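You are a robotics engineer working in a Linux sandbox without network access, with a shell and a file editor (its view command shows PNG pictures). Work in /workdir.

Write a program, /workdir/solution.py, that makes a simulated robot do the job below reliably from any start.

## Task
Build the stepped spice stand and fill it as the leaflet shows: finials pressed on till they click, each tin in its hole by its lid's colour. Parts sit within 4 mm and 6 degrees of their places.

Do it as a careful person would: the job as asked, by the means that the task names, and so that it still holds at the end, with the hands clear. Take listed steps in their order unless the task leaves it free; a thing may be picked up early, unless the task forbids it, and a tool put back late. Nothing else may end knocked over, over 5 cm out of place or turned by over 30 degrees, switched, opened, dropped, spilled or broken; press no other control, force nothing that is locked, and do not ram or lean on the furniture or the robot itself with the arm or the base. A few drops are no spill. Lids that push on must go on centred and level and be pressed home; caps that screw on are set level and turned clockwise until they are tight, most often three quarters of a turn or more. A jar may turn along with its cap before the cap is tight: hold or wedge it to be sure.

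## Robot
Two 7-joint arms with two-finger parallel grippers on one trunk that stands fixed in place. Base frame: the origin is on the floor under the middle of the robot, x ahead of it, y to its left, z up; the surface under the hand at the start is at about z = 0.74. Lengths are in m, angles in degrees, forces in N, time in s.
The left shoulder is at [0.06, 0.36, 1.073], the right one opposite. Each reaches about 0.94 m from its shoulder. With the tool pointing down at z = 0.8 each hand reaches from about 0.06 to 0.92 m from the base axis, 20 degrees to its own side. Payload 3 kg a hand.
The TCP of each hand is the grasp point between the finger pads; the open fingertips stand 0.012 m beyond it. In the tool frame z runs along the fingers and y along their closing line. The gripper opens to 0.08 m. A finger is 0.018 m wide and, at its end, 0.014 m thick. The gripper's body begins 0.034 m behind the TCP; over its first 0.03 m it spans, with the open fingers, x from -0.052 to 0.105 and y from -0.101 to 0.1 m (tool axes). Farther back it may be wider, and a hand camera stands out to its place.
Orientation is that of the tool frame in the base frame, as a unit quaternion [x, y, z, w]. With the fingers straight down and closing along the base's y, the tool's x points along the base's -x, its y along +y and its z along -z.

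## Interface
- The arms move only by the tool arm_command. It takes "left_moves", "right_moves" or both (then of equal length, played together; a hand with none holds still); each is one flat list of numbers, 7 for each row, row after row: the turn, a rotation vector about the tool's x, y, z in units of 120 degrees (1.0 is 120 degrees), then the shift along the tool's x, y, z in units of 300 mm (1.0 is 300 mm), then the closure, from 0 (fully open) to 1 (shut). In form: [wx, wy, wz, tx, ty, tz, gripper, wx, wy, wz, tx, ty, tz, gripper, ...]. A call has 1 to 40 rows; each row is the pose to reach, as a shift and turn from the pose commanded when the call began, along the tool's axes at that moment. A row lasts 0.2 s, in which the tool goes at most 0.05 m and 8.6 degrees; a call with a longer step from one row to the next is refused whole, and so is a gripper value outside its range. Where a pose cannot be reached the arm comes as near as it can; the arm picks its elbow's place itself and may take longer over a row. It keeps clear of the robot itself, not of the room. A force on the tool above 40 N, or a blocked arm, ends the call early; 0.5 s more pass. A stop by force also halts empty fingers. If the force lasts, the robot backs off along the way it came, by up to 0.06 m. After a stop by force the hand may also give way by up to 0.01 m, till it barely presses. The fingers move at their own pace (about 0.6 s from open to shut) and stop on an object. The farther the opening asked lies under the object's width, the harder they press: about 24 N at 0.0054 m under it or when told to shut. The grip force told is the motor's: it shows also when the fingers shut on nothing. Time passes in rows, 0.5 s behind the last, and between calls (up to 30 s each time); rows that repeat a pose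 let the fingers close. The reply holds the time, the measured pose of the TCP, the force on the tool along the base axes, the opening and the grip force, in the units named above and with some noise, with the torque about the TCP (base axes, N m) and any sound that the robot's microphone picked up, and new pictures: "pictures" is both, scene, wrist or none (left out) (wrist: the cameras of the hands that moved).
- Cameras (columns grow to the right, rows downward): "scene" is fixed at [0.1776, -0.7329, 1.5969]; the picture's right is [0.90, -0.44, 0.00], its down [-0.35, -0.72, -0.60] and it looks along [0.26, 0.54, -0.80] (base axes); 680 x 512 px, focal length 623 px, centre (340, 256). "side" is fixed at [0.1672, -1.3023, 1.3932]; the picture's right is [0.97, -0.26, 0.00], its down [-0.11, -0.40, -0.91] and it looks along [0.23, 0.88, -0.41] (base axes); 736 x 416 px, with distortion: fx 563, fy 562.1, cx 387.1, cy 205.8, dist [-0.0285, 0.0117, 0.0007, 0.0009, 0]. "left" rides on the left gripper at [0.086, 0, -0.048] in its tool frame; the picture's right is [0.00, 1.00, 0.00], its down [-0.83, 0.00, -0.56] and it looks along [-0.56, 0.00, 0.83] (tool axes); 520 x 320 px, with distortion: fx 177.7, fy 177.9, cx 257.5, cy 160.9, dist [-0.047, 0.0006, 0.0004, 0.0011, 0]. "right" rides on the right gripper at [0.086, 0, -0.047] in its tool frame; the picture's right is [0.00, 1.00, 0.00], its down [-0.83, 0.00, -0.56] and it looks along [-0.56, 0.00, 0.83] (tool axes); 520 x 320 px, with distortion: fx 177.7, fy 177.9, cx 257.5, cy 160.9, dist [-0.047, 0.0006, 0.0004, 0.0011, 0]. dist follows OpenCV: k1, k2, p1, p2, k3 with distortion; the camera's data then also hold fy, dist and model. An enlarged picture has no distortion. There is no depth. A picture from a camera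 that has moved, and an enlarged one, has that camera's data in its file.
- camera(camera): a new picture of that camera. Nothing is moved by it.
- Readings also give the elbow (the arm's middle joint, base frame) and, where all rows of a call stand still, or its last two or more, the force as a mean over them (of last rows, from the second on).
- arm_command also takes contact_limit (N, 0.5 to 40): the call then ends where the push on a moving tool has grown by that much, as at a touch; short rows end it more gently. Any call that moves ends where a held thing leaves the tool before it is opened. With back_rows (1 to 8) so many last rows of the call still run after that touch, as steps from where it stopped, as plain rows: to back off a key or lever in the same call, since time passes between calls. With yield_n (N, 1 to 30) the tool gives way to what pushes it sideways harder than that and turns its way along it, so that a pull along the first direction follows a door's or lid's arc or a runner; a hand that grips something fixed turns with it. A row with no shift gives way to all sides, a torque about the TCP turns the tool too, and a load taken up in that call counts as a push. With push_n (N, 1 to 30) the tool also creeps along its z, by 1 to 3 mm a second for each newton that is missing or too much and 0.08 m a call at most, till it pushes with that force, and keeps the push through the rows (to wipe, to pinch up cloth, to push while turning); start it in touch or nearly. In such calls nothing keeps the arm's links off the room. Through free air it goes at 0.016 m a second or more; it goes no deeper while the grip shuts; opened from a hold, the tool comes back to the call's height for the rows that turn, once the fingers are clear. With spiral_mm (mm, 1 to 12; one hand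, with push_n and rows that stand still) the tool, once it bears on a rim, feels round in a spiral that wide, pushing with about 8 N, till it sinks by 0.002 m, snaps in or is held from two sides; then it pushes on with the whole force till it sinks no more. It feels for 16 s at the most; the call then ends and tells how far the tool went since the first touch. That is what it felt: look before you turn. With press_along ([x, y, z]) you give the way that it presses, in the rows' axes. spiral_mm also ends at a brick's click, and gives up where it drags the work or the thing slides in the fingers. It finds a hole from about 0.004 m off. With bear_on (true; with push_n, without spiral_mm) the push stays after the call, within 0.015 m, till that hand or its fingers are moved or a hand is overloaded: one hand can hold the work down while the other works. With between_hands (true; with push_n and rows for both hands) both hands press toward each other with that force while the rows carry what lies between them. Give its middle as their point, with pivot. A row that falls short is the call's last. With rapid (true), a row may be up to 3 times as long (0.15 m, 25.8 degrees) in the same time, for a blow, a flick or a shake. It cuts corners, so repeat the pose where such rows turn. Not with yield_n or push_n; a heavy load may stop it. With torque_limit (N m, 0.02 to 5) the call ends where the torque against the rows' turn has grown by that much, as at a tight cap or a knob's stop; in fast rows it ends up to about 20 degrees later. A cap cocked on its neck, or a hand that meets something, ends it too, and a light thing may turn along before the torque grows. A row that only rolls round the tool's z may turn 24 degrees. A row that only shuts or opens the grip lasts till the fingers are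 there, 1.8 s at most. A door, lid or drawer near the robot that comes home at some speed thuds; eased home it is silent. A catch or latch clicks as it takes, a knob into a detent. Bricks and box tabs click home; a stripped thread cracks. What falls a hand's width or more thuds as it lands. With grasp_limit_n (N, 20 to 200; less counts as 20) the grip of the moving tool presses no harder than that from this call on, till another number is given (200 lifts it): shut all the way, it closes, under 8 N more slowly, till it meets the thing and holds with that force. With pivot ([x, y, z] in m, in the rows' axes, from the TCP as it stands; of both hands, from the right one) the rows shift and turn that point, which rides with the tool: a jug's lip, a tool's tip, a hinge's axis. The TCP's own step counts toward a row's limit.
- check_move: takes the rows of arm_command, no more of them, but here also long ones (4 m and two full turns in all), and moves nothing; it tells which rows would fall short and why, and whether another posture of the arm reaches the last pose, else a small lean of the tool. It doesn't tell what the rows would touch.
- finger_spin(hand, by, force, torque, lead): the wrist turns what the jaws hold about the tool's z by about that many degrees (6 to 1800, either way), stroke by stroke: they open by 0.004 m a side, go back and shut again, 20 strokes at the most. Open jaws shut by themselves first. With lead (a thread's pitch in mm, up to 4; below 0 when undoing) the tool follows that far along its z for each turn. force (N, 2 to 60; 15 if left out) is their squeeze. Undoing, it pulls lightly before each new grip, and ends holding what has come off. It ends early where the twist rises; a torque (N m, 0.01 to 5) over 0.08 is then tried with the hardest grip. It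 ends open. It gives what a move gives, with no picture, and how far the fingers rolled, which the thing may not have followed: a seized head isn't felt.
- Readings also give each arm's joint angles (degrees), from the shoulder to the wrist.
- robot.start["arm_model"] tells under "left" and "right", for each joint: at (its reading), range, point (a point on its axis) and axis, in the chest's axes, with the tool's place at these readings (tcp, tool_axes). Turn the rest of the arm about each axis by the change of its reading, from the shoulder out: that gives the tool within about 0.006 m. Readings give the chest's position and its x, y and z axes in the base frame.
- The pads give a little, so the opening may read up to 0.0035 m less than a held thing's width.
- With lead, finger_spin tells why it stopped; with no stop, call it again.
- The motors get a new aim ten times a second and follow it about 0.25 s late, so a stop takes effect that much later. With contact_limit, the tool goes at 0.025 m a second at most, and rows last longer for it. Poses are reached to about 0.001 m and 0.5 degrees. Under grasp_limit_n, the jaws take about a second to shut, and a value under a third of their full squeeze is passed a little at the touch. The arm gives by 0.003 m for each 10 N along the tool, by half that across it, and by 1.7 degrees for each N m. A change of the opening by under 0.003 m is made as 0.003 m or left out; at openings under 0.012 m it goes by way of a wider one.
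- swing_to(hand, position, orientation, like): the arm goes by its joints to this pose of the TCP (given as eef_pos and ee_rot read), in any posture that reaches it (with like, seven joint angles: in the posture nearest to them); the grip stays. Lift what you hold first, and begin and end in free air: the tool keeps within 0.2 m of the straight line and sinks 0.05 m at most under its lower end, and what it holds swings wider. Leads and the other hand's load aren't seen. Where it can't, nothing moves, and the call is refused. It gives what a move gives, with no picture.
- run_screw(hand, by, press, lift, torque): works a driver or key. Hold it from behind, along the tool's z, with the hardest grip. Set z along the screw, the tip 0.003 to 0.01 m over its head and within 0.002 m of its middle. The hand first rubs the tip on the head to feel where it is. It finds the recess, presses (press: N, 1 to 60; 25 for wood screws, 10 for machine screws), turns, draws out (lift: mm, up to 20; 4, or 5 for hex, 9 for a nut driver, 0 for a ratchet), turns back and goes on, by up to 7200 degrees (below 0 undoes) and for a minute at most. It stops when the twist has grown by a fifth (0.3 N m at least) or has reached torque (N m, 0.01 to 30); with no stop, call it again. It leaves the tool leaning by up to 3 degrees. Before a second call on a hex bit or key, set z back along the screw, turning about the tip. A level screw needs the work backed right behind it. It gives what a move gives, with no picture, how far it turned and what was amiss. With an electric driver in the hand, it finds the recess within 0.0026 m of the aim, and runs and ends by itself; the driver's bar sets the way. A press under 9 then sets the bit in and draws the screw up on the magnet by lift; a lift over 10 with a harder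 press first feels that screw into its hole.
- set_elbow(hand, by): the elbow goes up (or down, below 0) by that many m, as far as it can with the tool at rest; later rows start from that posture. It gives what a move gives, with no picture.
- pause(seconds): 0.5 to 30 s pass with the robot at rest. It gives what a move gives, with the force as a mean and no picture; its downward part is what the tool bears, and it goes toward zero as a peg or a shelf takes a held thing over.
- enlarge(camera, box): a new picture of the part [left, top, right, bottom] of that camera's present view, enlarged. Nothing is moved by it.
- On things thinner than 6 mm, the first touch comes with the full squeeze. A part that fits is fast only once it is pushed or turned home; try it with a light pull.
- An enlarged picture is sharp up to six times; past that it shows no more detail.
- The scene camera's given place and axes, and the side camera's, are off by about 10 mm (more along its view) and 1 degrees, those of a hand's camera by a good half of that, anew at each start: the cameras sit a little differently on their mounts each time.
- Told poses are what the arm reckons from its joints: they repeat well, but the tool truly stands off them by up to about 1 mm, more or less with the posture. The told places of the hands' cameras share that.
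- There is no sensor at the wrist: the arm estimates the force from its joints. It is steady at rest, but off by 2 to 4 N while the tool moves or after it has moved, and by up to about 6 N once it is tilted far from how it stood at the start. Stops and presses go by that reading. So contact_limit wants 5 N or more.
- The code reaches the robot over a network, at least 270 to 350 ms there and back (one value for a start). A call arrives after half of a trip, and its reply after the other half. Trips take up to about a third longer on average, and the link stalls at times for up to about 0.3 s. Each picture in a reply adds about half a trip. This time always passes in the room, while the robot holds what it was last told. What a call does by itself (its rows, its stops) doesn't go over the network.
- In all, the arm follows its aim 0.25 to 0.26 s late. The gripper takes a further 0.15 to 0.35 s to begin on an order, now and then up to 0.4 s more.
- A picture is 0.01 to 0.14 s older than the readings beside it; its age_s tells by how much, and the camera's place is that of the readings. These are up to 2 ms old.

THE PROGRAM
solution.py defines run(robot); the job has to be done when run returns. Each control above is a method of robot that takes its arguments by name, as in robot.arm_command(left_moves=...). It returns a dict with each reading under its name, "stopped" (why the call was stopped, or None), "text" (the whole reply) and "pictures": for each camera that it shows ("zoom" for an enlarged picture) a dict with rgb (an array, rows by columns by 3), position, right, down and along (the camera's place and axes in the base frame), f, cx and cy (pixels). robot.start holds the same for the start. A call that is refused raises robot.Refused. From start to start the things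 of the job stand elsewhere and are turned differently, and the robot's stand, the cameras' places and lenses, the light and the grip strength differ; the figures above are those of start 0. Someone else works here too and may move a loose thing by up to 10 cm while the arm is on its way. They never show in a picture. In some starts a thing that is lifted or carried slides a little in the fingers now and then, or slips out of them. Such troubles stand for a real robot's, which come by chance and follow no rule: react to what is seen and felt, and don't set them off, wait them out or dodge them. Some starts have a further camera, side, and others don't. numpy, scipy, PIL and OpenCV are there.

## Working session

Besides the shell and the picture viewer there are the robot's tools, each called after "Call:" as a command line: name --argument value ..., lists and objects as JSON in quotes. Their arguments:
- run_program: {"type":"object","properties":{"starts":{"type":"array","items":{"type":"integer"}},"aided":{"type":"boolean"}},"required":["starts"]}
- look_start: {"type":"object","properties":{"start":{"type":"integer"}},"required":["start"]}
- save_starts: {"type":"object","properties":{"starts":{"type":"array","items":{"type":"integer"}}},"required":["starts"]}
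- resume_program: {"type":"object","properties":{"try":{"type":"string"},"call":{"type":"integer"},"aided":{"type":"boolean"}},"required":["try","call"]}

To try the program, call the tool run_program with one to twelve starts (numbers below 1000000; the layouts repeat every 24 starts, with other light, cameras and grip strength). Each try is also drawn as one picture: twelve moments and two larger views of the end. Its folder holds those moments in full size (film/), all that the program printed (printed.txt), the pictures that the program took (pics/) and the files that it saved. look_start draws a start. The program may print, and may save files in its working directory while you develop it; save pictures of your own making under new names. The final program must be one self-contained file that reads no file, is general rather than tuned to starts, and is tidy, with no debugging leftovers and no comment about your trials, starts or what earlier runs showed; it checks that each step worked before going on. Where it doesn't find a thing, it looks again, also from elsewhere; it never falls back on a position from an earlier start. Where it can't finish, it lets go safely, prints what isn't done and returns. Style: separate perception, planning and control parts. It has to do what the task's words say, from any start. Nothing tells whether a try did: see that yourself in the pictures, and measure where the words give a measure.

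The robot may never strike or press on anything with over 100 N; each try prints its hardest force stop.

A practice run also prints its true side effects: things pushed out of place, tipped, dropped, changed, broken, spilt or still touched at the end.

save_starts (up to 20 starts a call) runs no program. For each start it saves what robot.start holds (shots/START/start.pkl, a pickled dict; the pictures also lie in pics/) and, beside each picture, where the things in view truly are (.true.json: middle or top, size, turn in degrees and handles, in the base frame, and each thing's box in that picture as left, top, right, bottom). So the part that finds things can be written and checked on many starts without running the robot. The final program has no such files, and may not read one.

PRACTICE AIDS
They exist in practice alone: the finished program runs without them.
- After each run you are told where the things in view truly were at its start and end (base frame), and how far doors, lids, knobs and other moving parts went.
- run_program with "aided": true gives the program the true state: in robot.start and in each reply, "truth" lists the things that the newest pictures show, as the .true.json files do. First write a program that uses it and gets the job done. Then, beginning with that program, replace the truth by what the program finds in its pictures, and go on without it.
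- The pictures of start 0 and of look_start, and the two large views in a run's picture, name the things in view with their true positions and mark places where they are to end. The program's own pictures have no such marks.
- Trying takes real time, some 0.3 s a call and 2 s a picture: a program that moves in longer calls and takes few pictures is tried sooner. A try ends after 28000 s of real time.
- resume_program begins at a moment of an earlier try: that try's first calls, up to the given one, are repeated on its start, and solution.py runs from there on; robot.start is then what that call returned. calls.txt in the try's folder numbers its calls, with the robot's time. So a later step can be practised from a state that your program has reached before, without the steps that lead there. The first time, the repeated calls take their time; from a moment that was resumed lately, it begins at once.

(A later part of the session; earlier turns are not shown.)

Call:
run_program --starts '[83,84,85,86,87,88,89,90,91,92,93,94]'

```text
start 83: the program ran to its end; ended at 684 s after 354 calls; force stops 0; side effects: none; picture: runs/056_start83/film.png
truly, at the start (base frame, m): rack plinth middle [0.371, -0.063, 0.769], turned -92.0 degrees; stepped side middle [0.352, -0.262, 0.799], turned -92.0 degrees; stepped side middle [0.35, -0.312, 0.799], turned -92.0 degrees; riser block middle [0.458, -0.44, 0.769], turned -178.0 degrees; holed rail middle [0.504, -0.069, 0.756], turned -92.0 degrees; holed rail middle [0.59, -0.073, 0.756], turned -92.0 degrees; basil tin middle [0.531, 0.143, 0.792], turned -107.0 degrees; caraway tin middle [0.398, 0.216, 0.792], turned -90.0 degrees; chilli tin middle [0.466, 0.213, 0.792], turned -73.0 degrees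; fennel tin middle [0.599, 0.14, 0.792], turned -107.0 degrees; juniper tin middle [0.301, 0.247, 0.792], turned -120.0 degrees; mace tin middle [0.463, 0.146, 0.792], turned -73.0 degrees; mustard tin middle [0.61, 0.226, 0.792], turned 31.0 degrees; nigella tin middle [0.311, 0.138, 0.792], turned -112.0 degrees; sesame tin middle [0.544, 0.304, 0.758], turned -3.0 degrees; sumac tin middle [0.395, 0.149, 0.792], turned -107.0 degrees
truly, at the end (base frame, m): rack plinth middle [0.371, -0.063, 0.769], turned -93.0 degrees; stepped side middle [0.365, -0.2, 0.807], turned -93.0 degrees; stepped side middle [0.378, 0.074, 0.807], turned -93.0 degrees; riser block middle [0.402, -0.064, 0.789], turned -93.0 degrees; holed rail middle [0.341, -0.062, 0.806], turned -93.0 degrees; holed rail middle [0.403, -0.065, 0.841], turned -93.0 degrees; basil tin middle [0.409, 0.037, 0.847], turned -125.0 degrees; caraway tin middle [0.407, -0.014, 0.847], turned -123.0 degrees; chilli tin middle [0.405, -0.065, 0.847], turned -76.0 degrees; fennel tin middle [0.402, -0.117, 0.847], turned -110.0 degrees; juniper tin middle [0.4, -0.167, 0.847], turned -168.0 degrees; mace tin middle [0.347, 0.04, 0.812], turned -167.0 degrees; mustard tin middle [0.345, -0.009, 0.812], turned -32.0 degrees; nigella tin middle [0.342, -0.061, 0.812], turned -160.0 degrees; sesame tin middle [0.34, -0.112, 0.812], turned 69.0 degrees; sumac tin middle [0.338, -0.163, 0.812], turned -155.0 degrees
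the stand is built and filled
seated 19 t 683.3 cpu 70

start 84: the program ran to its end; ended at 641 s after 339 calls; force stops 0; side effects: none; picture: runs/056_start84/film.png
truly, at the start (base frame, m): rack plinth middle [0.413, -0.142, 0.769], turned -92.0 degrees; stepped side middle [0.397, -0.342, 0.799], turned -92.0 degrees; stepped side middle [0.395, -0.392, 0.799], turned -92.0 degrees; riser block middle [0.478, -0.474, 0.769], turned -2.0 degrees; holed rail middle [0.546, -0.146, 0.756], turned -92.0 degrees; holed rail middle [0.632, -0.149, 0.756], turned -92.0 degrees; basil tin middle [0.57, 0.066, 0.792], turned -107.0 degrees; caraway tin middle [0.436, 0.137, 0.792], turned -90.0 degrees; chilli tin middle [0.504, 0.135, 0.792], turned -73.0 degrees; fennel tin middle [0.623, 0.033, 0.792], turned 1.0 degrees; juniper tin middle [0.377, 0.194, 0.78], turned -158.0 degrees; mace tin middle [0.504, 0.049, 0.792], turned 96.0 degrees; mustard tin middle [0.649, 0.14, 0.792], turned -179.0 degrees; nigella tin middle [0.366, 0.072, 0.792], turned -90.0 degrees; sesame tin middle [0.572, 0.133, 0.792], turned -73.0 degrees; sumac tin middle [0.434, 0.07, 0.792], turned -107.0 degrees
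truly, at the end (base frame, m): rack plinth middle [0.413, -0.142, 0.769], turned -92.0 degrees; stepped side middle [0.41, -0.28, 0.807], turned -92.0 degrees; stepped side middle [0.418, -0.006, 0.807], turned -92.0 degrees; riser block middle [0.444, -0.142, 0.789], turned 88.0 degrees; holed rail middle [0.445, -0.144, 0.841], turned 88.0 degrees; holed rail middle [0.383, -0.141, 0.806], turned -92.0 degrees; basil tin middle [0.448, -0.043, 0.847], turned -153.0 degrees; caraway tin middle [0.447, -0.094, 0.847], turned -152.0 degrees; chilli tin middle [0.444, -0.145, 0.847], turned -44.0 degrees; fennel tin middle [0.443, -0.196, 0.847], turned -16.0 degrees; juniper tin middle [0.441, -0.247, 0.847], turned 156.0 degrees; mace tin middle [0.386, -0.04, 0.812], turned 5.0 degrees; mustard tin middle [0.386, -0.09, 0.812], turned 104.0 degrees; nigella tin middle [0.384, -0.141, 0.812], turned -136.0 degrees; sesame tin middle [0.383, -0.192, 0.812], turned -44.0 degrees; sumac tin middle [0.381, -0.243, 0.812], turned -153.0 degrees
the stand is built and filled
seated 19 t 641.1 cpu 54

start 85: the program ran to its end; ended at 713 s after 365 calls; force stops 0; side effects: none; picture: runs/056_start85/film.png
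truly, at the start (base frame, m): rack plinth middle [0.416, -0.116, 0.769], turned -90.0 degrees; stepped side middle [0.405, -0.316, 0.799], turned -90.0 degrees; stepped side middle [0.405, -0.366, 0.799], turned -90.0 degrees; riser block middle [0.582, -0.499, 0.769], turned -17.0 degrees; holed rail middle [0.549, -0.117, 0.756], turned -90.0 degrees; holed rail middle [0.635, -0.118, 0.756], turned -90.0 degrees; basil tin middle [0.569, 0.096, 0.792], turned -105.0 degrees; caraway tin middle [0.436, 0.194, 0.792], turned -69.0 degrees; chilli tin middle [0.506, 0.218, 0.78], turned -18.0 degrees; fennel tin middle [0.637, 0.095, 0.792], turned -105.0 degrees; juniper tin middle [0.325, 0.272, 0.758], turned 0.0 degrees; mace tin middle [0.501, 0.096, 0.792], turned -71.0 degrees; mustard tin middle [0.645, 0.191, 0.792], turned -120.0 degrees; nigella tin middle [0.365, 0.097, 0.792], turned -88.0 degrees; sesame tin middle [0.569, 0.163, 0.792], turned -71.0 degrees; sumac tin middle [0.433, 0.097, 0.792], turned -105.0 degrees
truly, at the end (base frame, m): rack plinth middle [0.418, -0.119, 0.769], turned -90.0 degrees; stepped side middle [0.419, 0.018, 0.807], turned -90.0 degrees; stepped side middle [0.416, -0.256, 0.807], turned -90.0 degrees; riser block middle [0.448, -0.119, 0.789], turned 90.0 degrees; holed rail middle [0.448, -0.12, 0.841], turned 89.0 degrees; holed rail middle [0.387, -0.119, 0.806], turned -91.0 degrees; basil tin middle [0.449, -0.018, 0.847], turned -61.0 degrees; caraway tin middle [0.448, -0.069, 0.847], turned -84.0 degrees; chilli tin middle [0.447, -0.12, 0.847], turned -49.0 degrees; fennel tin middle [0.447, -0.172, 0.847], turned -120.0 degrees; juniper tin middle [0.448, -0.222, 0.847], turned -132.0 degrees; mace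 tin middle [0.388, -0.016, 0.812], turned -12.0 degrees; mustard tin middle [0.388, -0.067, 0.812], turned -110.0 degrees; nigella tin middle [0.388, -0.118, 0.812], turned -134.0 degrees; sesame tin middle [0.387, -0.169, 0.812], turned -132.0 degrees; sumac tin middle [0.386, -0.22, 0.812], turned -166.0 degrees
the stand is built and filled
seated 19 t 712.5 cpu 76

start 86: the program ran to its end; ended at 778 s after 408 calls; force stops 0; side effects: none; picture: runs/056_start86/film.png
truly, at the start (base frame, m): rack plinth middle [0.535, -0.013, 0.769], turned -89.0 degrees; stepped side middle [0.528, -0.213, 0.799], turned -89.0 degrees; stepped side middle [0.529, -0.263, 0.799], turned -89.0 degrees; riser block middle [0.696, -0.4, 0.769], turned -45.0 degrees; holed rail middle [0.668, -0.011, 0.756], turned -89.0 degrees; holed rail middle [0.754, -0.01, 0.756], turned -89.0 degrees; basil tin middle [0.682, 0.202, 0.792], turned -104.0 degrees; caraway tin middle [0.545, 0.267, 0.792], turned -87.0 degrees; chilli tin middle [0.613, 0.268, 0.792], turned -70.0 degrees; fennel tin middle [0.745, 0.227, 0.792], turned -119.0 degrees; juniper tin middle [0.445, 0.359, 0.758], turned -179.0 degrees; mace tin middle [0.608, 0.189, 0.792], turned -64.0 degrees; mustard tin middle [0.76, 0.379, 0.758], turned -179.0 degrees; nigella tin middle [0.444, 0.178, 0.792], turned 85.0 degrees; sesame tin middle [0.694, 0.297, 0.792], turned 165.0 degrees; sumac tin middle [0.52, 0.188, 0.792], turned -118.0 degrees
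truly, at the end (base frame, m): rack plinth middle [0.538, -0.015, 0.769], turned -90.0 degrees; stepped side middle [0.538, 0.122, 0.807], turned -89.0 degrees; stepped side middle [0.539, -0.152, 0.807], turned -89.0 degrees; riser block middle [0.569, -0.014, 0.789], turned 91.0 degrees; holed rail middle [0.507, -0.015, 0.806], turned 90.0 degrees; holed rail middle [0.57, -0.014, 0.841], turned -90.0 degrees; basil tin middle [0.569, 0.088, 0.847], turned -149.0 degrees; caraway tin middle [0.569, 0.036, 0.847], turned -117.0 degrees; chilli tin middle [0.569, -0.014, 0.847], turned -85.0 degrees; fennel tin middle [0.57, -0.064, 0.847], turned -149.0 degrees; juniper tin middle [0.571, -0.116, 0.847], turned -27.0 degrees; mace tin middle [0.507, 0.087, 0.812], turned -19.0 degrees; mustard tin middle [0.507, 0.036, 0.812], turned 21.0 degrees; nigella tin middle [0.507, -0.015, 0.812], turned 23.0 degrees; sesame tin middle [0.508, -0.066, 0.812], turned 166.0 degrees; sumac tin middle [0.508, -0.116, 0.812], turned 2.0 degrees
front rail: the holed rail slipped out of the fingers
back rail: the holed rail slipped out of the fingers
the stand is built and filled
seated 19 t 777.6 cpu 66

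start 87: the program ran to its end; ended at 815 s after 403 calls; force stops 0; side effects: none; picture: runs/056_start87/film.png
truly, at the start (base frame, m): rack plinth middle [0.488, -0.013, 0.769], turned -89.0 degrees; stepped side middle [0.483, -0.213, 0.799], turned -89.0 degrees; stepped side middle [0.484, -0.263, 0.799], turned -89.0 degrees; riser block middle [0.558, -0.382, 0.769], turned 161.0 degrees; holed rail middle [0.621, -0.01, 0.756], turned -89.0 degrees; holed rail middle [0.707, -0.009, 0.756], turned -89.0 degrees; basil tin middle [0.635, 0.203, 0.792], turned -104.0 degrees; caraway tin middle [0.497, 0.267, 0.792], turned -87.0 degrees; chilli tin middle [0.565, 0.268, 0.792], turned -70.0 degrees; fennel tin middle [0.703, 0.204, 0.792], turned -104.0 degrees; juniper tin middle [0.435, 0.288, 0.792], turned 113.0 degrees; mace tin middle [0.567, 0.201, 0.792], turned -70.0 degrees; mustard tin middle [0.696, 0.284, 0.792], turned 168.0 degrees; nigella tin middle [0.403, 0.224, 0.792], turned 29.0 degrees; sesame tin middle [0.626, 0.376, 0.758], turned 3.0 degrees; sumac tin middle [0.499, 0.2, 0.792], turned -104.0 degrees
truly, at the end (base frame, m): rack plinth middle [0.488, -0.013, 0.769], turned -89.0 degrees; stepped side middle [0.485, 0.124, 0.807], turned -89.0 degrees; stepped side middle [0.492, -0.15, 0.807], turned -89.0 degrees; riser block middle [0.519, -0.012, 0.789], turned -88.0 degrees; holed rail middle [0.52, -0.012, 0.841], turned 91.0 degrees; holed rail middle [0.458, -0.014, 0.806], turned -89.0 degrees; basil tin middle [0.517, 0.091, 0.847], turned -132.0 degrees; caraway tin middle [0.518, 0.04, 0.847], turned -115.0 degrees; chilli tin middle [0.52, -0.011, 0.847], turned -98.0 degrees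; fennel tin middle [0.521, -0.063, 0.847], turned -147.0 degrees; juniper tin middle [0.523, -0.113, 0.847], turned 84.0 degrees; mace tin middle [0.456, 0.088, 0.812], turned -38.0 degrees; mustard tin middle [0.457, 0.037, 0.812], turned 170.0 degrees; nigella tin middle [0.459, -0.012, 0.812], turned -44.0 degrees; sesame tin middle [0.459, -0.064, 0.812], turned -51.0 degrees; sumac tin middle [0.46, -0.115, 0.812], turned -87.0 degrees
black tin: not seen in its hole
the stand is built and filled
seated 19 t 814.6 cpu 169

start 88: the program ran to its end; ended at 750 s after 396 calls; force stops 0; side effects: none; picture: runs/056_start88/film.png
truly, at the start (base frame, m): rack plinth middle [0.488, -0.144, 0.769], turned -89.0 degrees; stepped side middle [0.481, -0.344, 0.799], turned -89.0 degrees; stepped side middle [0.482, -0.394, 0.799], turned -89.0 degrees; riser block middle [0.534, -0.545, 0.768], turned 141.0 degrees; holed rail middle [0.621, -0.142, 0.756], turned -89.0 degrees; holed rail middle [0.707, -0.14, 0.756], turned -89.0 degrees; basil tin middle [0.635, 0.072, 0.792], turned -104.0 degrees; caraway tin middle [0.458, 0.19, 0.78], turned -91.0 degrees; chilli tin middle [0.531, 0.163, 0.792], turned 1.0 degrees; fennel tin middle [0.725, 0.076, 0.792], turned 172.0 degrees; juniper tin middle [0.43, 0.135, 0.792], turned -87.0 degrees; mace tin middle [0.574, 0.065, 0.792], turned -125.0 degrees; mustard tin middle [0.735, 0.235, 0.758], turned -179.0 degrees; nigella tin middle [0.397, 0.072, 0.792], turned 176.0 degrees; sesame tin middle [0.634, 0.139, 0.792], turned -70.0 degrees; sumac tin middle [0.458, 0.07, 0.792], turned -104.0 degrees
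truly, at the end (base frame, m): rack plinth middle [0.487, -0.145, 0.769], turned -89.0 degrees; stepped side middle [0.489, -0.282, 0.807], turned -89.0 degrees; stepped side middle [0.485, -0.008, 0.807], turned -89.0 degrees; riser block middle [0.518, -0.145, 0.789], turned -89.0 degrees; holed rail middle [0.517, -0.145, 0.841], turned 91.0 degrees; holed rail middle [0.457, -0.146, 0.806], turned -89.0 degrees; basil tin middle [0.515, -0.043, 0.847], turned -88.0 degrees; caraway tin middle [0.516, -0.095, 0.847], turned -121.0 degrees; chilli tin middle [0.517, -0.145, 0.847], turned -28.0 degrees; fennel tin middle [0.518, -0.197, 0.847], turned 143.0 degrees; juniper tin middle [0.52, -0.247, 0.847], turned -116.0 degrees; mace tin middle [0.456, -0.045, 0.812], turned -79.0 degrees; mustard tin middle [0.457, -0.096, 0.812], turned 13.0 degrees; nigella tin middle [0.458, -0.146, 0.812], turned 102.0 degrees; sesame tin middle [0.457, -0.197, 0.812], turned -4.0 degrees; sumac tin middle [0.458, -0.248, 0.812], turned -149.0 degrees
white tin: the white tin slipped out of the fingers
the stand is built and filled
seated 19 t 749.8 cpu 77

start 89: the program ran to its end; ended at 4353 s after 2187 calls; force stops 10, the hardest at 40 N; side effects: none; picture: runs/056_start89/film.png
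truly, at the start (base frame, m): rack plinth middle [0.514, -0.045, 0.769], turned -90.0 degrees; stepped side middle [0.504, -0.245, 0.799], turned -90.0 degrees; stepped side middle [0.504, -0.295, 0.799], turned -90.0 degrees; riser block middle [0.686, -0.415, 0.769], turned 157.0 degrees; holed rail middle [0.647, -0.045, 0.756], turned -90.0 degrees; holed rail middle [0.757, -0.044, 0.756], turned 84.0 degrees; basil tin middle [0.665, 0.168, 0.792], turned -105.0 degrees; caraway tin middle [0.519, 0.268, 0.792], turned 93.0 degrees; chilli tin middle [0.591, 0.256, 0.792], turned -125.0 degrees; fennel tin middle [0.737, 0.207, 0.792], turned -13.0 degrees; juniper tin middle [0.444, 0.255, 0.792], turned -31.0 degrees; mace tin middle [0.597, 0.168, 0.792], turned -71.0 degrees; mustard tin middle [0.762, 0.337, 0.758], turned -180.0 degrees; nigella tin middle [0.461, 0.168, 0.792], turned -88.0 degrees; sesame tin middle [0.705, 0.289, 0.78], turned 165.0 degrees; sumac tin middle [0.529, 0.168, 0.792], turned -105.0 degrees
truly, at the end (base frame, m): rack plinth middle [0.514, -0.045, 0.769], turned -90.0 degrees; stepped side middle [0.513, -0.181, 0.807], turned -90.0 degrees; stepped side middle [0.513, 0.093, 0.807], turned -90.0 degrees; riser block middle [0.544, -0.044, 0.789], turned -90.0 degrees; holed rail middle [0.483, -0.044, 0.806], turned 90.0 degrees; holed rail middle [0.544, -0.044, 0.841], turned 90.0 degrees; basil tin middle [0.544, 0.058, 0.847], turned -139.0 degrees; caraway tin middle [0.544, 0.006, 0.847], turned 63.0 degrees; chilli tin middle [0.799, -0.08, 0.758], turned -180.0 degrees; fennel tin middle [0.545, -0.096, 0.847], turned -43.0 degrees; juniper tin middle [0.544, -0.147, 0.847], turned -61.0 degrees; mace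 tin middle [0.483, 0.057, 0.812], turned -11.0 degrees; mustard tin middle [0.484, 0.006, 0.812], turned -38.0 degrees; nigella tin middle [0.483, -0.044, 0.812], turned -67.0 degrees; sesame tin middle [0.483, -0.095, 0.812], turned 75.0 degrees; sumac tin middle [0.483, -0.146, 0.812], turned -74.0 degrees
e finial
back left finial: no way to take the finial
back right finial: no way to take the finial
back right finial: no way to take the finial
back right finial: no way to take the finial
back right finial: no way to take the finial
back right finial: no way to take the finial
back right finial: no way to take the finial
back right finial: no way to take the finial
back right finial: no way to take the finial
green tin: the green tin slipped out of the fingers
red tin: the red tin slipped out of the fingers
red tin: no way to bring the red tin to its place
red tin: no way to bring the red tin to its place
red tin: no way to bring the red tin to its place
red tin: no way to bring the red tin to its place
red tin: no way to bring the red tin to its place
red tin: no way to bring the red tin to its place
red tin: no way to bring the red tin to its place
black tin: the black tin slipped out of the fingers
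back right finial: no way to take the finial
back right finial: no way to take the finial
back right finial: no way to take the finial
back right finial: no way to take the finial
back right finial: no way to take the finial
back right finial: no way to take the finial
back right finial: no way to take the finial
back right finial: no way to take the finial
red tin: no way to bring the red tin to its place
red tin: no way to bring the red tin to its place
red tin: no way to bring the red tin to its place
red tin: no way to bring the red tin to its place
red tin: no way to bring the red tin to its place
red tin: no way to bring the red tin to its place
red tin: no way to bring the red tin to its place
red tin: no way to bring the red tin to its place
back right finial: no way to take the finial
back right finial: no way to take the finial
back right finial: no way to take the finial
back right finial: no way to take the finial
back right finial: no way to take the finial
back right finial: no way to take the finial
back right finial: no way to take the finial
back right finial: no way to take the finial
red tin: no way to bring the red tin to its place
red tin: no way to bring the red tin to its place
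red tin: no way to bring the red tin to its place
red tin: no way to bring the red tin to its place
red tin: no way to bring the red tin to its place
red tin: no way to bring the red tin to its place
red tin: no way to bring the red tin to its place
red tin: no way to bring the red tin to its place
not done: back right finial, red tin
seated 17 t 4353.1 cpu 1251

start 90: the program ran to its end; ended at 746 s after 386 calls; force stops 0; side effects: none; picture: runs/056_start90/film.png
truly, at the start (base frame, m): rack plinth middle [0.388, -0.078, 0.769], turned -90.0 degrees; stepped side middle [0.378, -0.278, 0.799], turned -90.0 degrees; stepped side middle [0.378, -0.328, 0.799], turned -90.0 degrees; riser block middle [0.535, -0.434, 0.769], turned 15.0 degrees; holed rail middle [0.521, -0.078, 0.756], turned -90.0 degrees; holed rail middle [0.607, -0.078, 0.756], turned -90.0 degrees; basil tin middle [0.539, 0.135, 0.792], turned -105.0 degrees; caraway tin middle [0.403, 0.202, 0.792], turned -88.0 degrees; chilli tin middle [0.471, 0.202, 0.792], turned -71.0 degrees; fennel tin middle [0.607, 0.135, 0.792], turned -105.0 degrees; juniper tin middle [0.324, 0.192, 0.792], turned 138.0 degrees; mace tin middle [0.471, 0.135, 0.792], turned -71.0 degrees; mustard tin middle [0.613, 0.309, 0.758], turned -3.0 degrees; nigella tin middle [0.335, 0.135, 0.792], turned -88.0 degrees; sesame tin middle [0.539, 0.202, 0.792], turned -71.0 degrees; sumac tin middle [0.403, 0.135, 0.792], turned -105.0 degrees
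truly, at the end (base frame, m): rack plinth middle [0.388, -0.078, 0.769], turned -90.0 degrees; stepped side middle [0.389, 0.059, 0.807], turned -90.0 degrees; stepped side middle [0.388, -0.215, 0.807], turned -90.0 degrees; riser block middle [0.419, -0.078, 0.789], turned 89.0 degrees; holed rail middle [0.42, -0.078, 0.841], turned 90.0 degrees; holed rail middle [0.358, -0.078, 0.806], turned -90.0 degrees; basil tin middle [0.421, 0.023, 0.847], turned -150.0 degrees; caraway tin middle [0.421, -0.028, 0.847], turned -134.0 degrees; chilli tin middle [0.421, -0.079, 0.847], turned -116.0 degrees; fennel tin middle [0.421, -0.13, 0.847], turned -119.0 degrees; juniper tin middle [0.42, -0.18, 0.847], turned 92.0 degrees; mace tin middle [0.358, 0.024, 0.812], turned 169.0 degrees; mustard tin middle [0.358, -0.027, 0.812], turned 149.0 degrees; nigella tin middle [0.359, -0.077, 0.812], turned -133.0 degrees; sesame tin middle [0.358, -0.128, 0.812], turned -147.0 degrees; sumac tin middle [0.358, -0.179, 0.812], turned -166.0 degrees
black tin: not seen in its hole
the stand is built and filled
seated 19 t 746.1 cpu 127

start 91: the program ran to its end; ended at 844 s after 429 calls; force stops 0; side effects: none; picture: runs/056_start91/film.png
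truly, at the start (base frame, m): rack plinth middle [0.458, -0.024, 0.769], turned -90.0 degrees; stepped side middle [0.448, -0.224, 0.799], turned -90.0 degrees; stepped side middle [0.448, -0.274, 0.799], turned -90.0 degrees; riser block middle [0.533, -0.354, 0.769], turned 0.0 degrees; holed rail middle [0.591, -0.024, 0.756], turned -90.0 degrees; holed rail middle [0.677, -0.024, 0.756], turned -90.0 degrees; basil tin middle [0.609, 0.189, 0.792], turned -105.0 degrees; caraway tin middle [0.473, 0.256, 0.792], turned -88.0 degrees; chilli tin middle [0.541, 0.256, 0.792], turned -71.0 degrees; fennel tin middle [0.692, 0.174, 0.792], turned 15.0 degrees; juniper tin middle [0.384, 0.272, 0.792], turned 31.0 degrees; mace tin middle [0.541, 0.189, 0.792], turned -71.0 degrees; mustard tin middle [0.699, 0.278, 0.792], turned 55.0 degrees; nigella tin middle [0.377, 0.184, 0.792], turned 16.0 degrees; sesame tin middle [0.635, 0.364, 0.758], turned 2.0 degrees; sumac tin middle [0.473, 0.189, 0.792], turned -105.0 degrees
truly, at the end (base frame, m): rack plinth middle [0.458, -0.025, 0.769], turned -90.0 degrees; stepped side middle [0.459, 0.112, 0.807], turned -90.0 degrees; stepped side middle [0.459, -0.162, 0.807], turned -90.0 degrees; riser block middle [0.49, -0.025, 0.789], turned 90.0 degrees; holed rail middle [0.429, -0.025, 0.806], turned 90.0 degrees; holed rail middle [0.491, -0.025, 0.841], turned -90.0 degrees; basil tin middle [0.49, 0.078, 0.847], turned -135.0 degrees; caraway tin middle [0.492, 0.027, 0.847], turned -133.0 degrees; chilli tin middle [0.491, -0.024, 0.847], turned -102.0 degrees; fennel tin middle [0.491, -0.075, 0.847], turned -16.0 degrees; juniper tin middle [0.491, -0.126, 0.847], turned 1.0 degrees; mace tin middle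 [0.429, 0.077, 0.812], turned -55.0 degrees; mustard tin middle [0.428, 0.026, 0.812], turned 54.0 degrees; nigella tin middle [0.429, -0.026, 0.812], turned -44.0 degrees; sesame tin middle [0.429, -0.075, 0.812], turned -144.0 degrees; sumac tin middle [0.429, -0.128, 0.812], turned 180.0 degrees
right side: no way to take the finial
right side: no way to take the finial
the stand is built and filled
seated 19 t 843.7 cpu 162

start 92: the program ran to its end; ended at 850 s after 427 calls; force stops 0; side effects: none; picture: runs/056_start92/film.png
truly, at the start (base frame, m): rack plinth middle [0.49, -0.009, 0.769], turned -89.0 degrees; stepped side middle [0.482, -0.21, 0.799], turned -89.0 degrees; stepped side middle [0.482, -0.26, 0.799], turned -89.0 degrees; riser block middle [0.577, -0.402, 0.769], turned -40.0 degrees; holed rail middle [0.623, -0.008, 0.756], turned -89.0 degrees; holed rail middle [0.709, -0.007, 0.756], turned -89.0 degrees; basil tin middle [0.639, 0.205, 0.792], turned -104.0 degrees; caraway tin middle [0.486, 0.288, 0.792], turned 89.0 degrees; chilli tin middle [0.543, 0.271, 0.792], turned 82.0 degrees; fennel tin middle [0.707, 0.206, 0.792], turned -104.0 degrees; juniper tin middle [0.416, 0.357, 0.758], turned -1.0 degrees; mace tin middle [0.571, 0.204, 0.792], turned -70.0 degrees; mustard tin middle [0.706, 0.273, 0.792], turned -104.0 degrees; nigella tin middle [0.419, 0.225, 0.792], turned -117.0 degrees; sesame tin middle [0.647, 0.263, 0.792], turned 12.0 degrees; sumac tin middle [0.496, 0.219, 0.792], turned -87.0 degrees
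truly, at the end (base frame, m): rack plinth middle [0.489, -0.01, 0.769], turned -89.0 degrees; stepped side middle [0.487, 0.127, 0.807], turned -89.0 degrees; stepped side middle [0.49, -0.147, 0.807], turned -89.0 degrees; riser block middle [0.52, -0.009, 0.789], turned 91.0 degrees; holed rail middle [0.457, -0.01, 0.806], turned 91.0 degrees; holed rail middle [0.52, -0.01, 0.841], turned -89.0 degrees; basil tin middle [0.52, 0.092, 0.847], turned -44.0 degrees; caraway tin middle [0.519, 0.041, 0.847], turned 75.0 degrees; chilli tin middle [0.521, -0.01, 0.847], turned 68.0 degrees; fennel tin middle [0.52, -0.061, 0.847], turned -149.0 degrees; juniper tin middle [0.522, -0.112, 0.847], turned -134.0 degrees; mace tin middle [0.457, 0.092, 0.812], turned -40.0 degrees; mustard tin middle [0.457, 0.04, 0.812], turned -104.0 degrees; nigella tin middle [0.458, -0.011, 0.812], turned -87.0 degrees; sesame tin middle [0.458, -0.062, 0.812], turned -62.0 degrees; sumac tin middle [0.458, -0.112, 0.812], turned -72.0 degrees
right side: no way to take the finial
right side: no way to take the finial
the stand is built and filled
seated 19 t 849.6 cpu 166

start 93: the program ran to its end; ended at 836 s after 424 calls; force stops 0; side effects: none; picture: runs/056_start93/film.png
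truly, at the start (base frame, m): rack plinth middle [0.483, -0.01, 0.769], turned -93.0 degrees; stepped side middle [0.463, -0.21, 0.799], turned -93.0 degrees; stepped side middle [0.461, -0.26, 0.799], turned -93.0 degrees; riser block middle [0.575, -0.37, 0.769], turned -13.0 degrees; holed rail middle [0.616, -0.017, 0.756], turned -93.0 degrees; holed rail middle [0.72, 0.001, 0.756], turned 94.0 degrees; basil tin middle [0.644, 0.195, 0.792], turned -108.0 degrees; caraway tin middle [0.511, 0.269, 0.792], turned -91.0 degrees; chilli tin middle [0.577, 0.374, 0.758], turned 175.0 degrees; fennel tin middle [0.712, 0.192, 0.792], turned -108.0 degrees; juniper tin middle [0.458, 0.286, 0.792], turned -165.0 degrees; mace tin middle [0.576, 0.198, 0.792], turned -74.0 degrees; mustard tin middle [0.737, 0.27, 0.792], turned 97.0 degrees; nigella tin middle [0.44, 0.205, 0.792], turned -91.0 degrees; sesame tin middle [0.676, 0.26, 0.792], turned 127.0 degrees; sumac tin middle [0.508, 0.202, 0.792], turned -108.0 degrees
truly, at the end (base frame, m): rack plinth middle [0.483, -0.01, 0.769], turned -92.0 degrees; stepped side middle [0.478, -0.148, 0.807], turned -93.0 degrees; stepped side middle [0.49, 0.126, 0.807], turned -92.0 degrees; riser block middle [0.514, -0.011, 0.789], turned 88.0 degrees; holed rail middle [0.453, -0.01, 0.806], turned 87.0 degrees; holed rail middle [0.515, -0.012, 0.841], turned 87.0 degrees; basil tin middle [0.52, 0.09, 0.847], turned -126.0 degrees; caraway tin middle [0.518, 0.04, 0.847], turned -108.0 degrees; chilli tin middle [0.515, -0.01, 0.847], turned 17.0 degrees; fennel tin middle [0.513, -0.062, 0.847], turned -155.0 degrees; juniper tin middle [0.511, -0.113, 0.847], turned 164.0 degrees; mace tin middle [0.458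, 0.092, 0.812], turned -31.0 degrees; mustard tin middle [0.455, 0.042, 0.812], turned 94.0 degrees; nigella tin middle [0.453, -0.009, 0.812], turned -59.0 degrees; sesame tin middle [0.452, -0.06, 0.812], turned 49.0 degrees; sumac tin middle [0.448, -0.113, 0.812], turned -23.0 degrees
red tin: the red tin slipped out of the fingers
purple tin: the purple tin slipped out of the fingers
purple tin: the purple tin slipped out of the fingers
the stand is built and filled
seated 19 t 836.3 cpu 88

start 94: the program ran to its end; ended at 632 s after 358 calls; force stops 0; side effects: none; picture: runs/056_start94/film.png
truly, at the start (base frame, m): rack plinth middle [0.364, -0.095, 0.769], turned -90.0 degrees; stepped side middle [0.354, -0.295, 0.799], turned -90.0 degrees; stepped side middle [0.354, -0.345, 0.799], turned -90.0 degrees; riser block middle [0.494, -0.494, 0.768], turned 158.0 degrees; holed rail middle [0.497, -0.095, 0.756], turned -90.0 degrees; holed rail middle [0.583, -0.095, 0.756], turned -90.0 degrees; basil tin middle [0.515, 0.118, 0.792], turned -105.0 degrees; caraway tin middle [0.379, 0.185, 0.792], turned -88.0 degrees; chilli tin middle [0.457, 0.211, 0.792], turned -92.0 degrees; fennel tin middle [0.596, 0.134, 0.792], turned -38.0 degrees; juniper tin middle [0.32, 0.217, 0.792], turned 120.0 degrees; mace tin middle [0.447, 0.118, 0.792], turned -71.0 degrees; mustard tin middle [0.585, 0.213, 0.792], turned 73.0 degrees; nigella tin middle [0.281, 0.109, 0.792], turned -72.0 degrees; sesame tin middle [0.523, 0.24, 0.78], turned -125.0 degrees; sumac tin middle [0.379, 0.118, 0.792], turned -105.0 degrees
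truly, at the end (base frame, m): rack plinth middle [0.364, -0.095, 0.769], turned -90.0 degrees; stepped side middle [0.364, 0.042, 0.807], turned -90.0 degrees; stepped side middle [0.364, -0.232, 0.807], turned -90.0 degrees; riser block middle [0.395, -0.094, 0.789], turned -90.0 degrees; holed rail middle [0.395, -0.096, 0.841], turned 90.0 degrees; holed rail middle [0.333, -0.095, 0.806], turned -90.0 degrees; basil tin middle [0.394, 0.006, 0.847], turned -59.0 degrees; caraway tin middle [0.394, -0.045, 0.847], turned -102.0 degrees; chilli tin middle [0.394, -0.097, 0.847], turned -106.0 degrees; fennel tin middle [0.394, -0.148, 0.847], turned -52.0 degrees; juniper tin middle [0.394, -0.198, 0.847], turned 75.0 degrees; mace tin middle [0.333, 0.007, 0.812], turned -161.0 degrees; mustard tin middle [0.332, -0.044, 0.812], turned 88.0 degrees; nigella tin middle [0.334, -0.094, 0.812], turned -102.0 degrees; sesame tin middle [0.334, -0.145, 0.812], turned -110.0 degrees; sumac tin middle [0.334, -0.197, 0.812], turned -165.0 degrees
riser: the riser block isn't where it was
the stand is built and filled
seated 19 t 631.8 cpu 65
```

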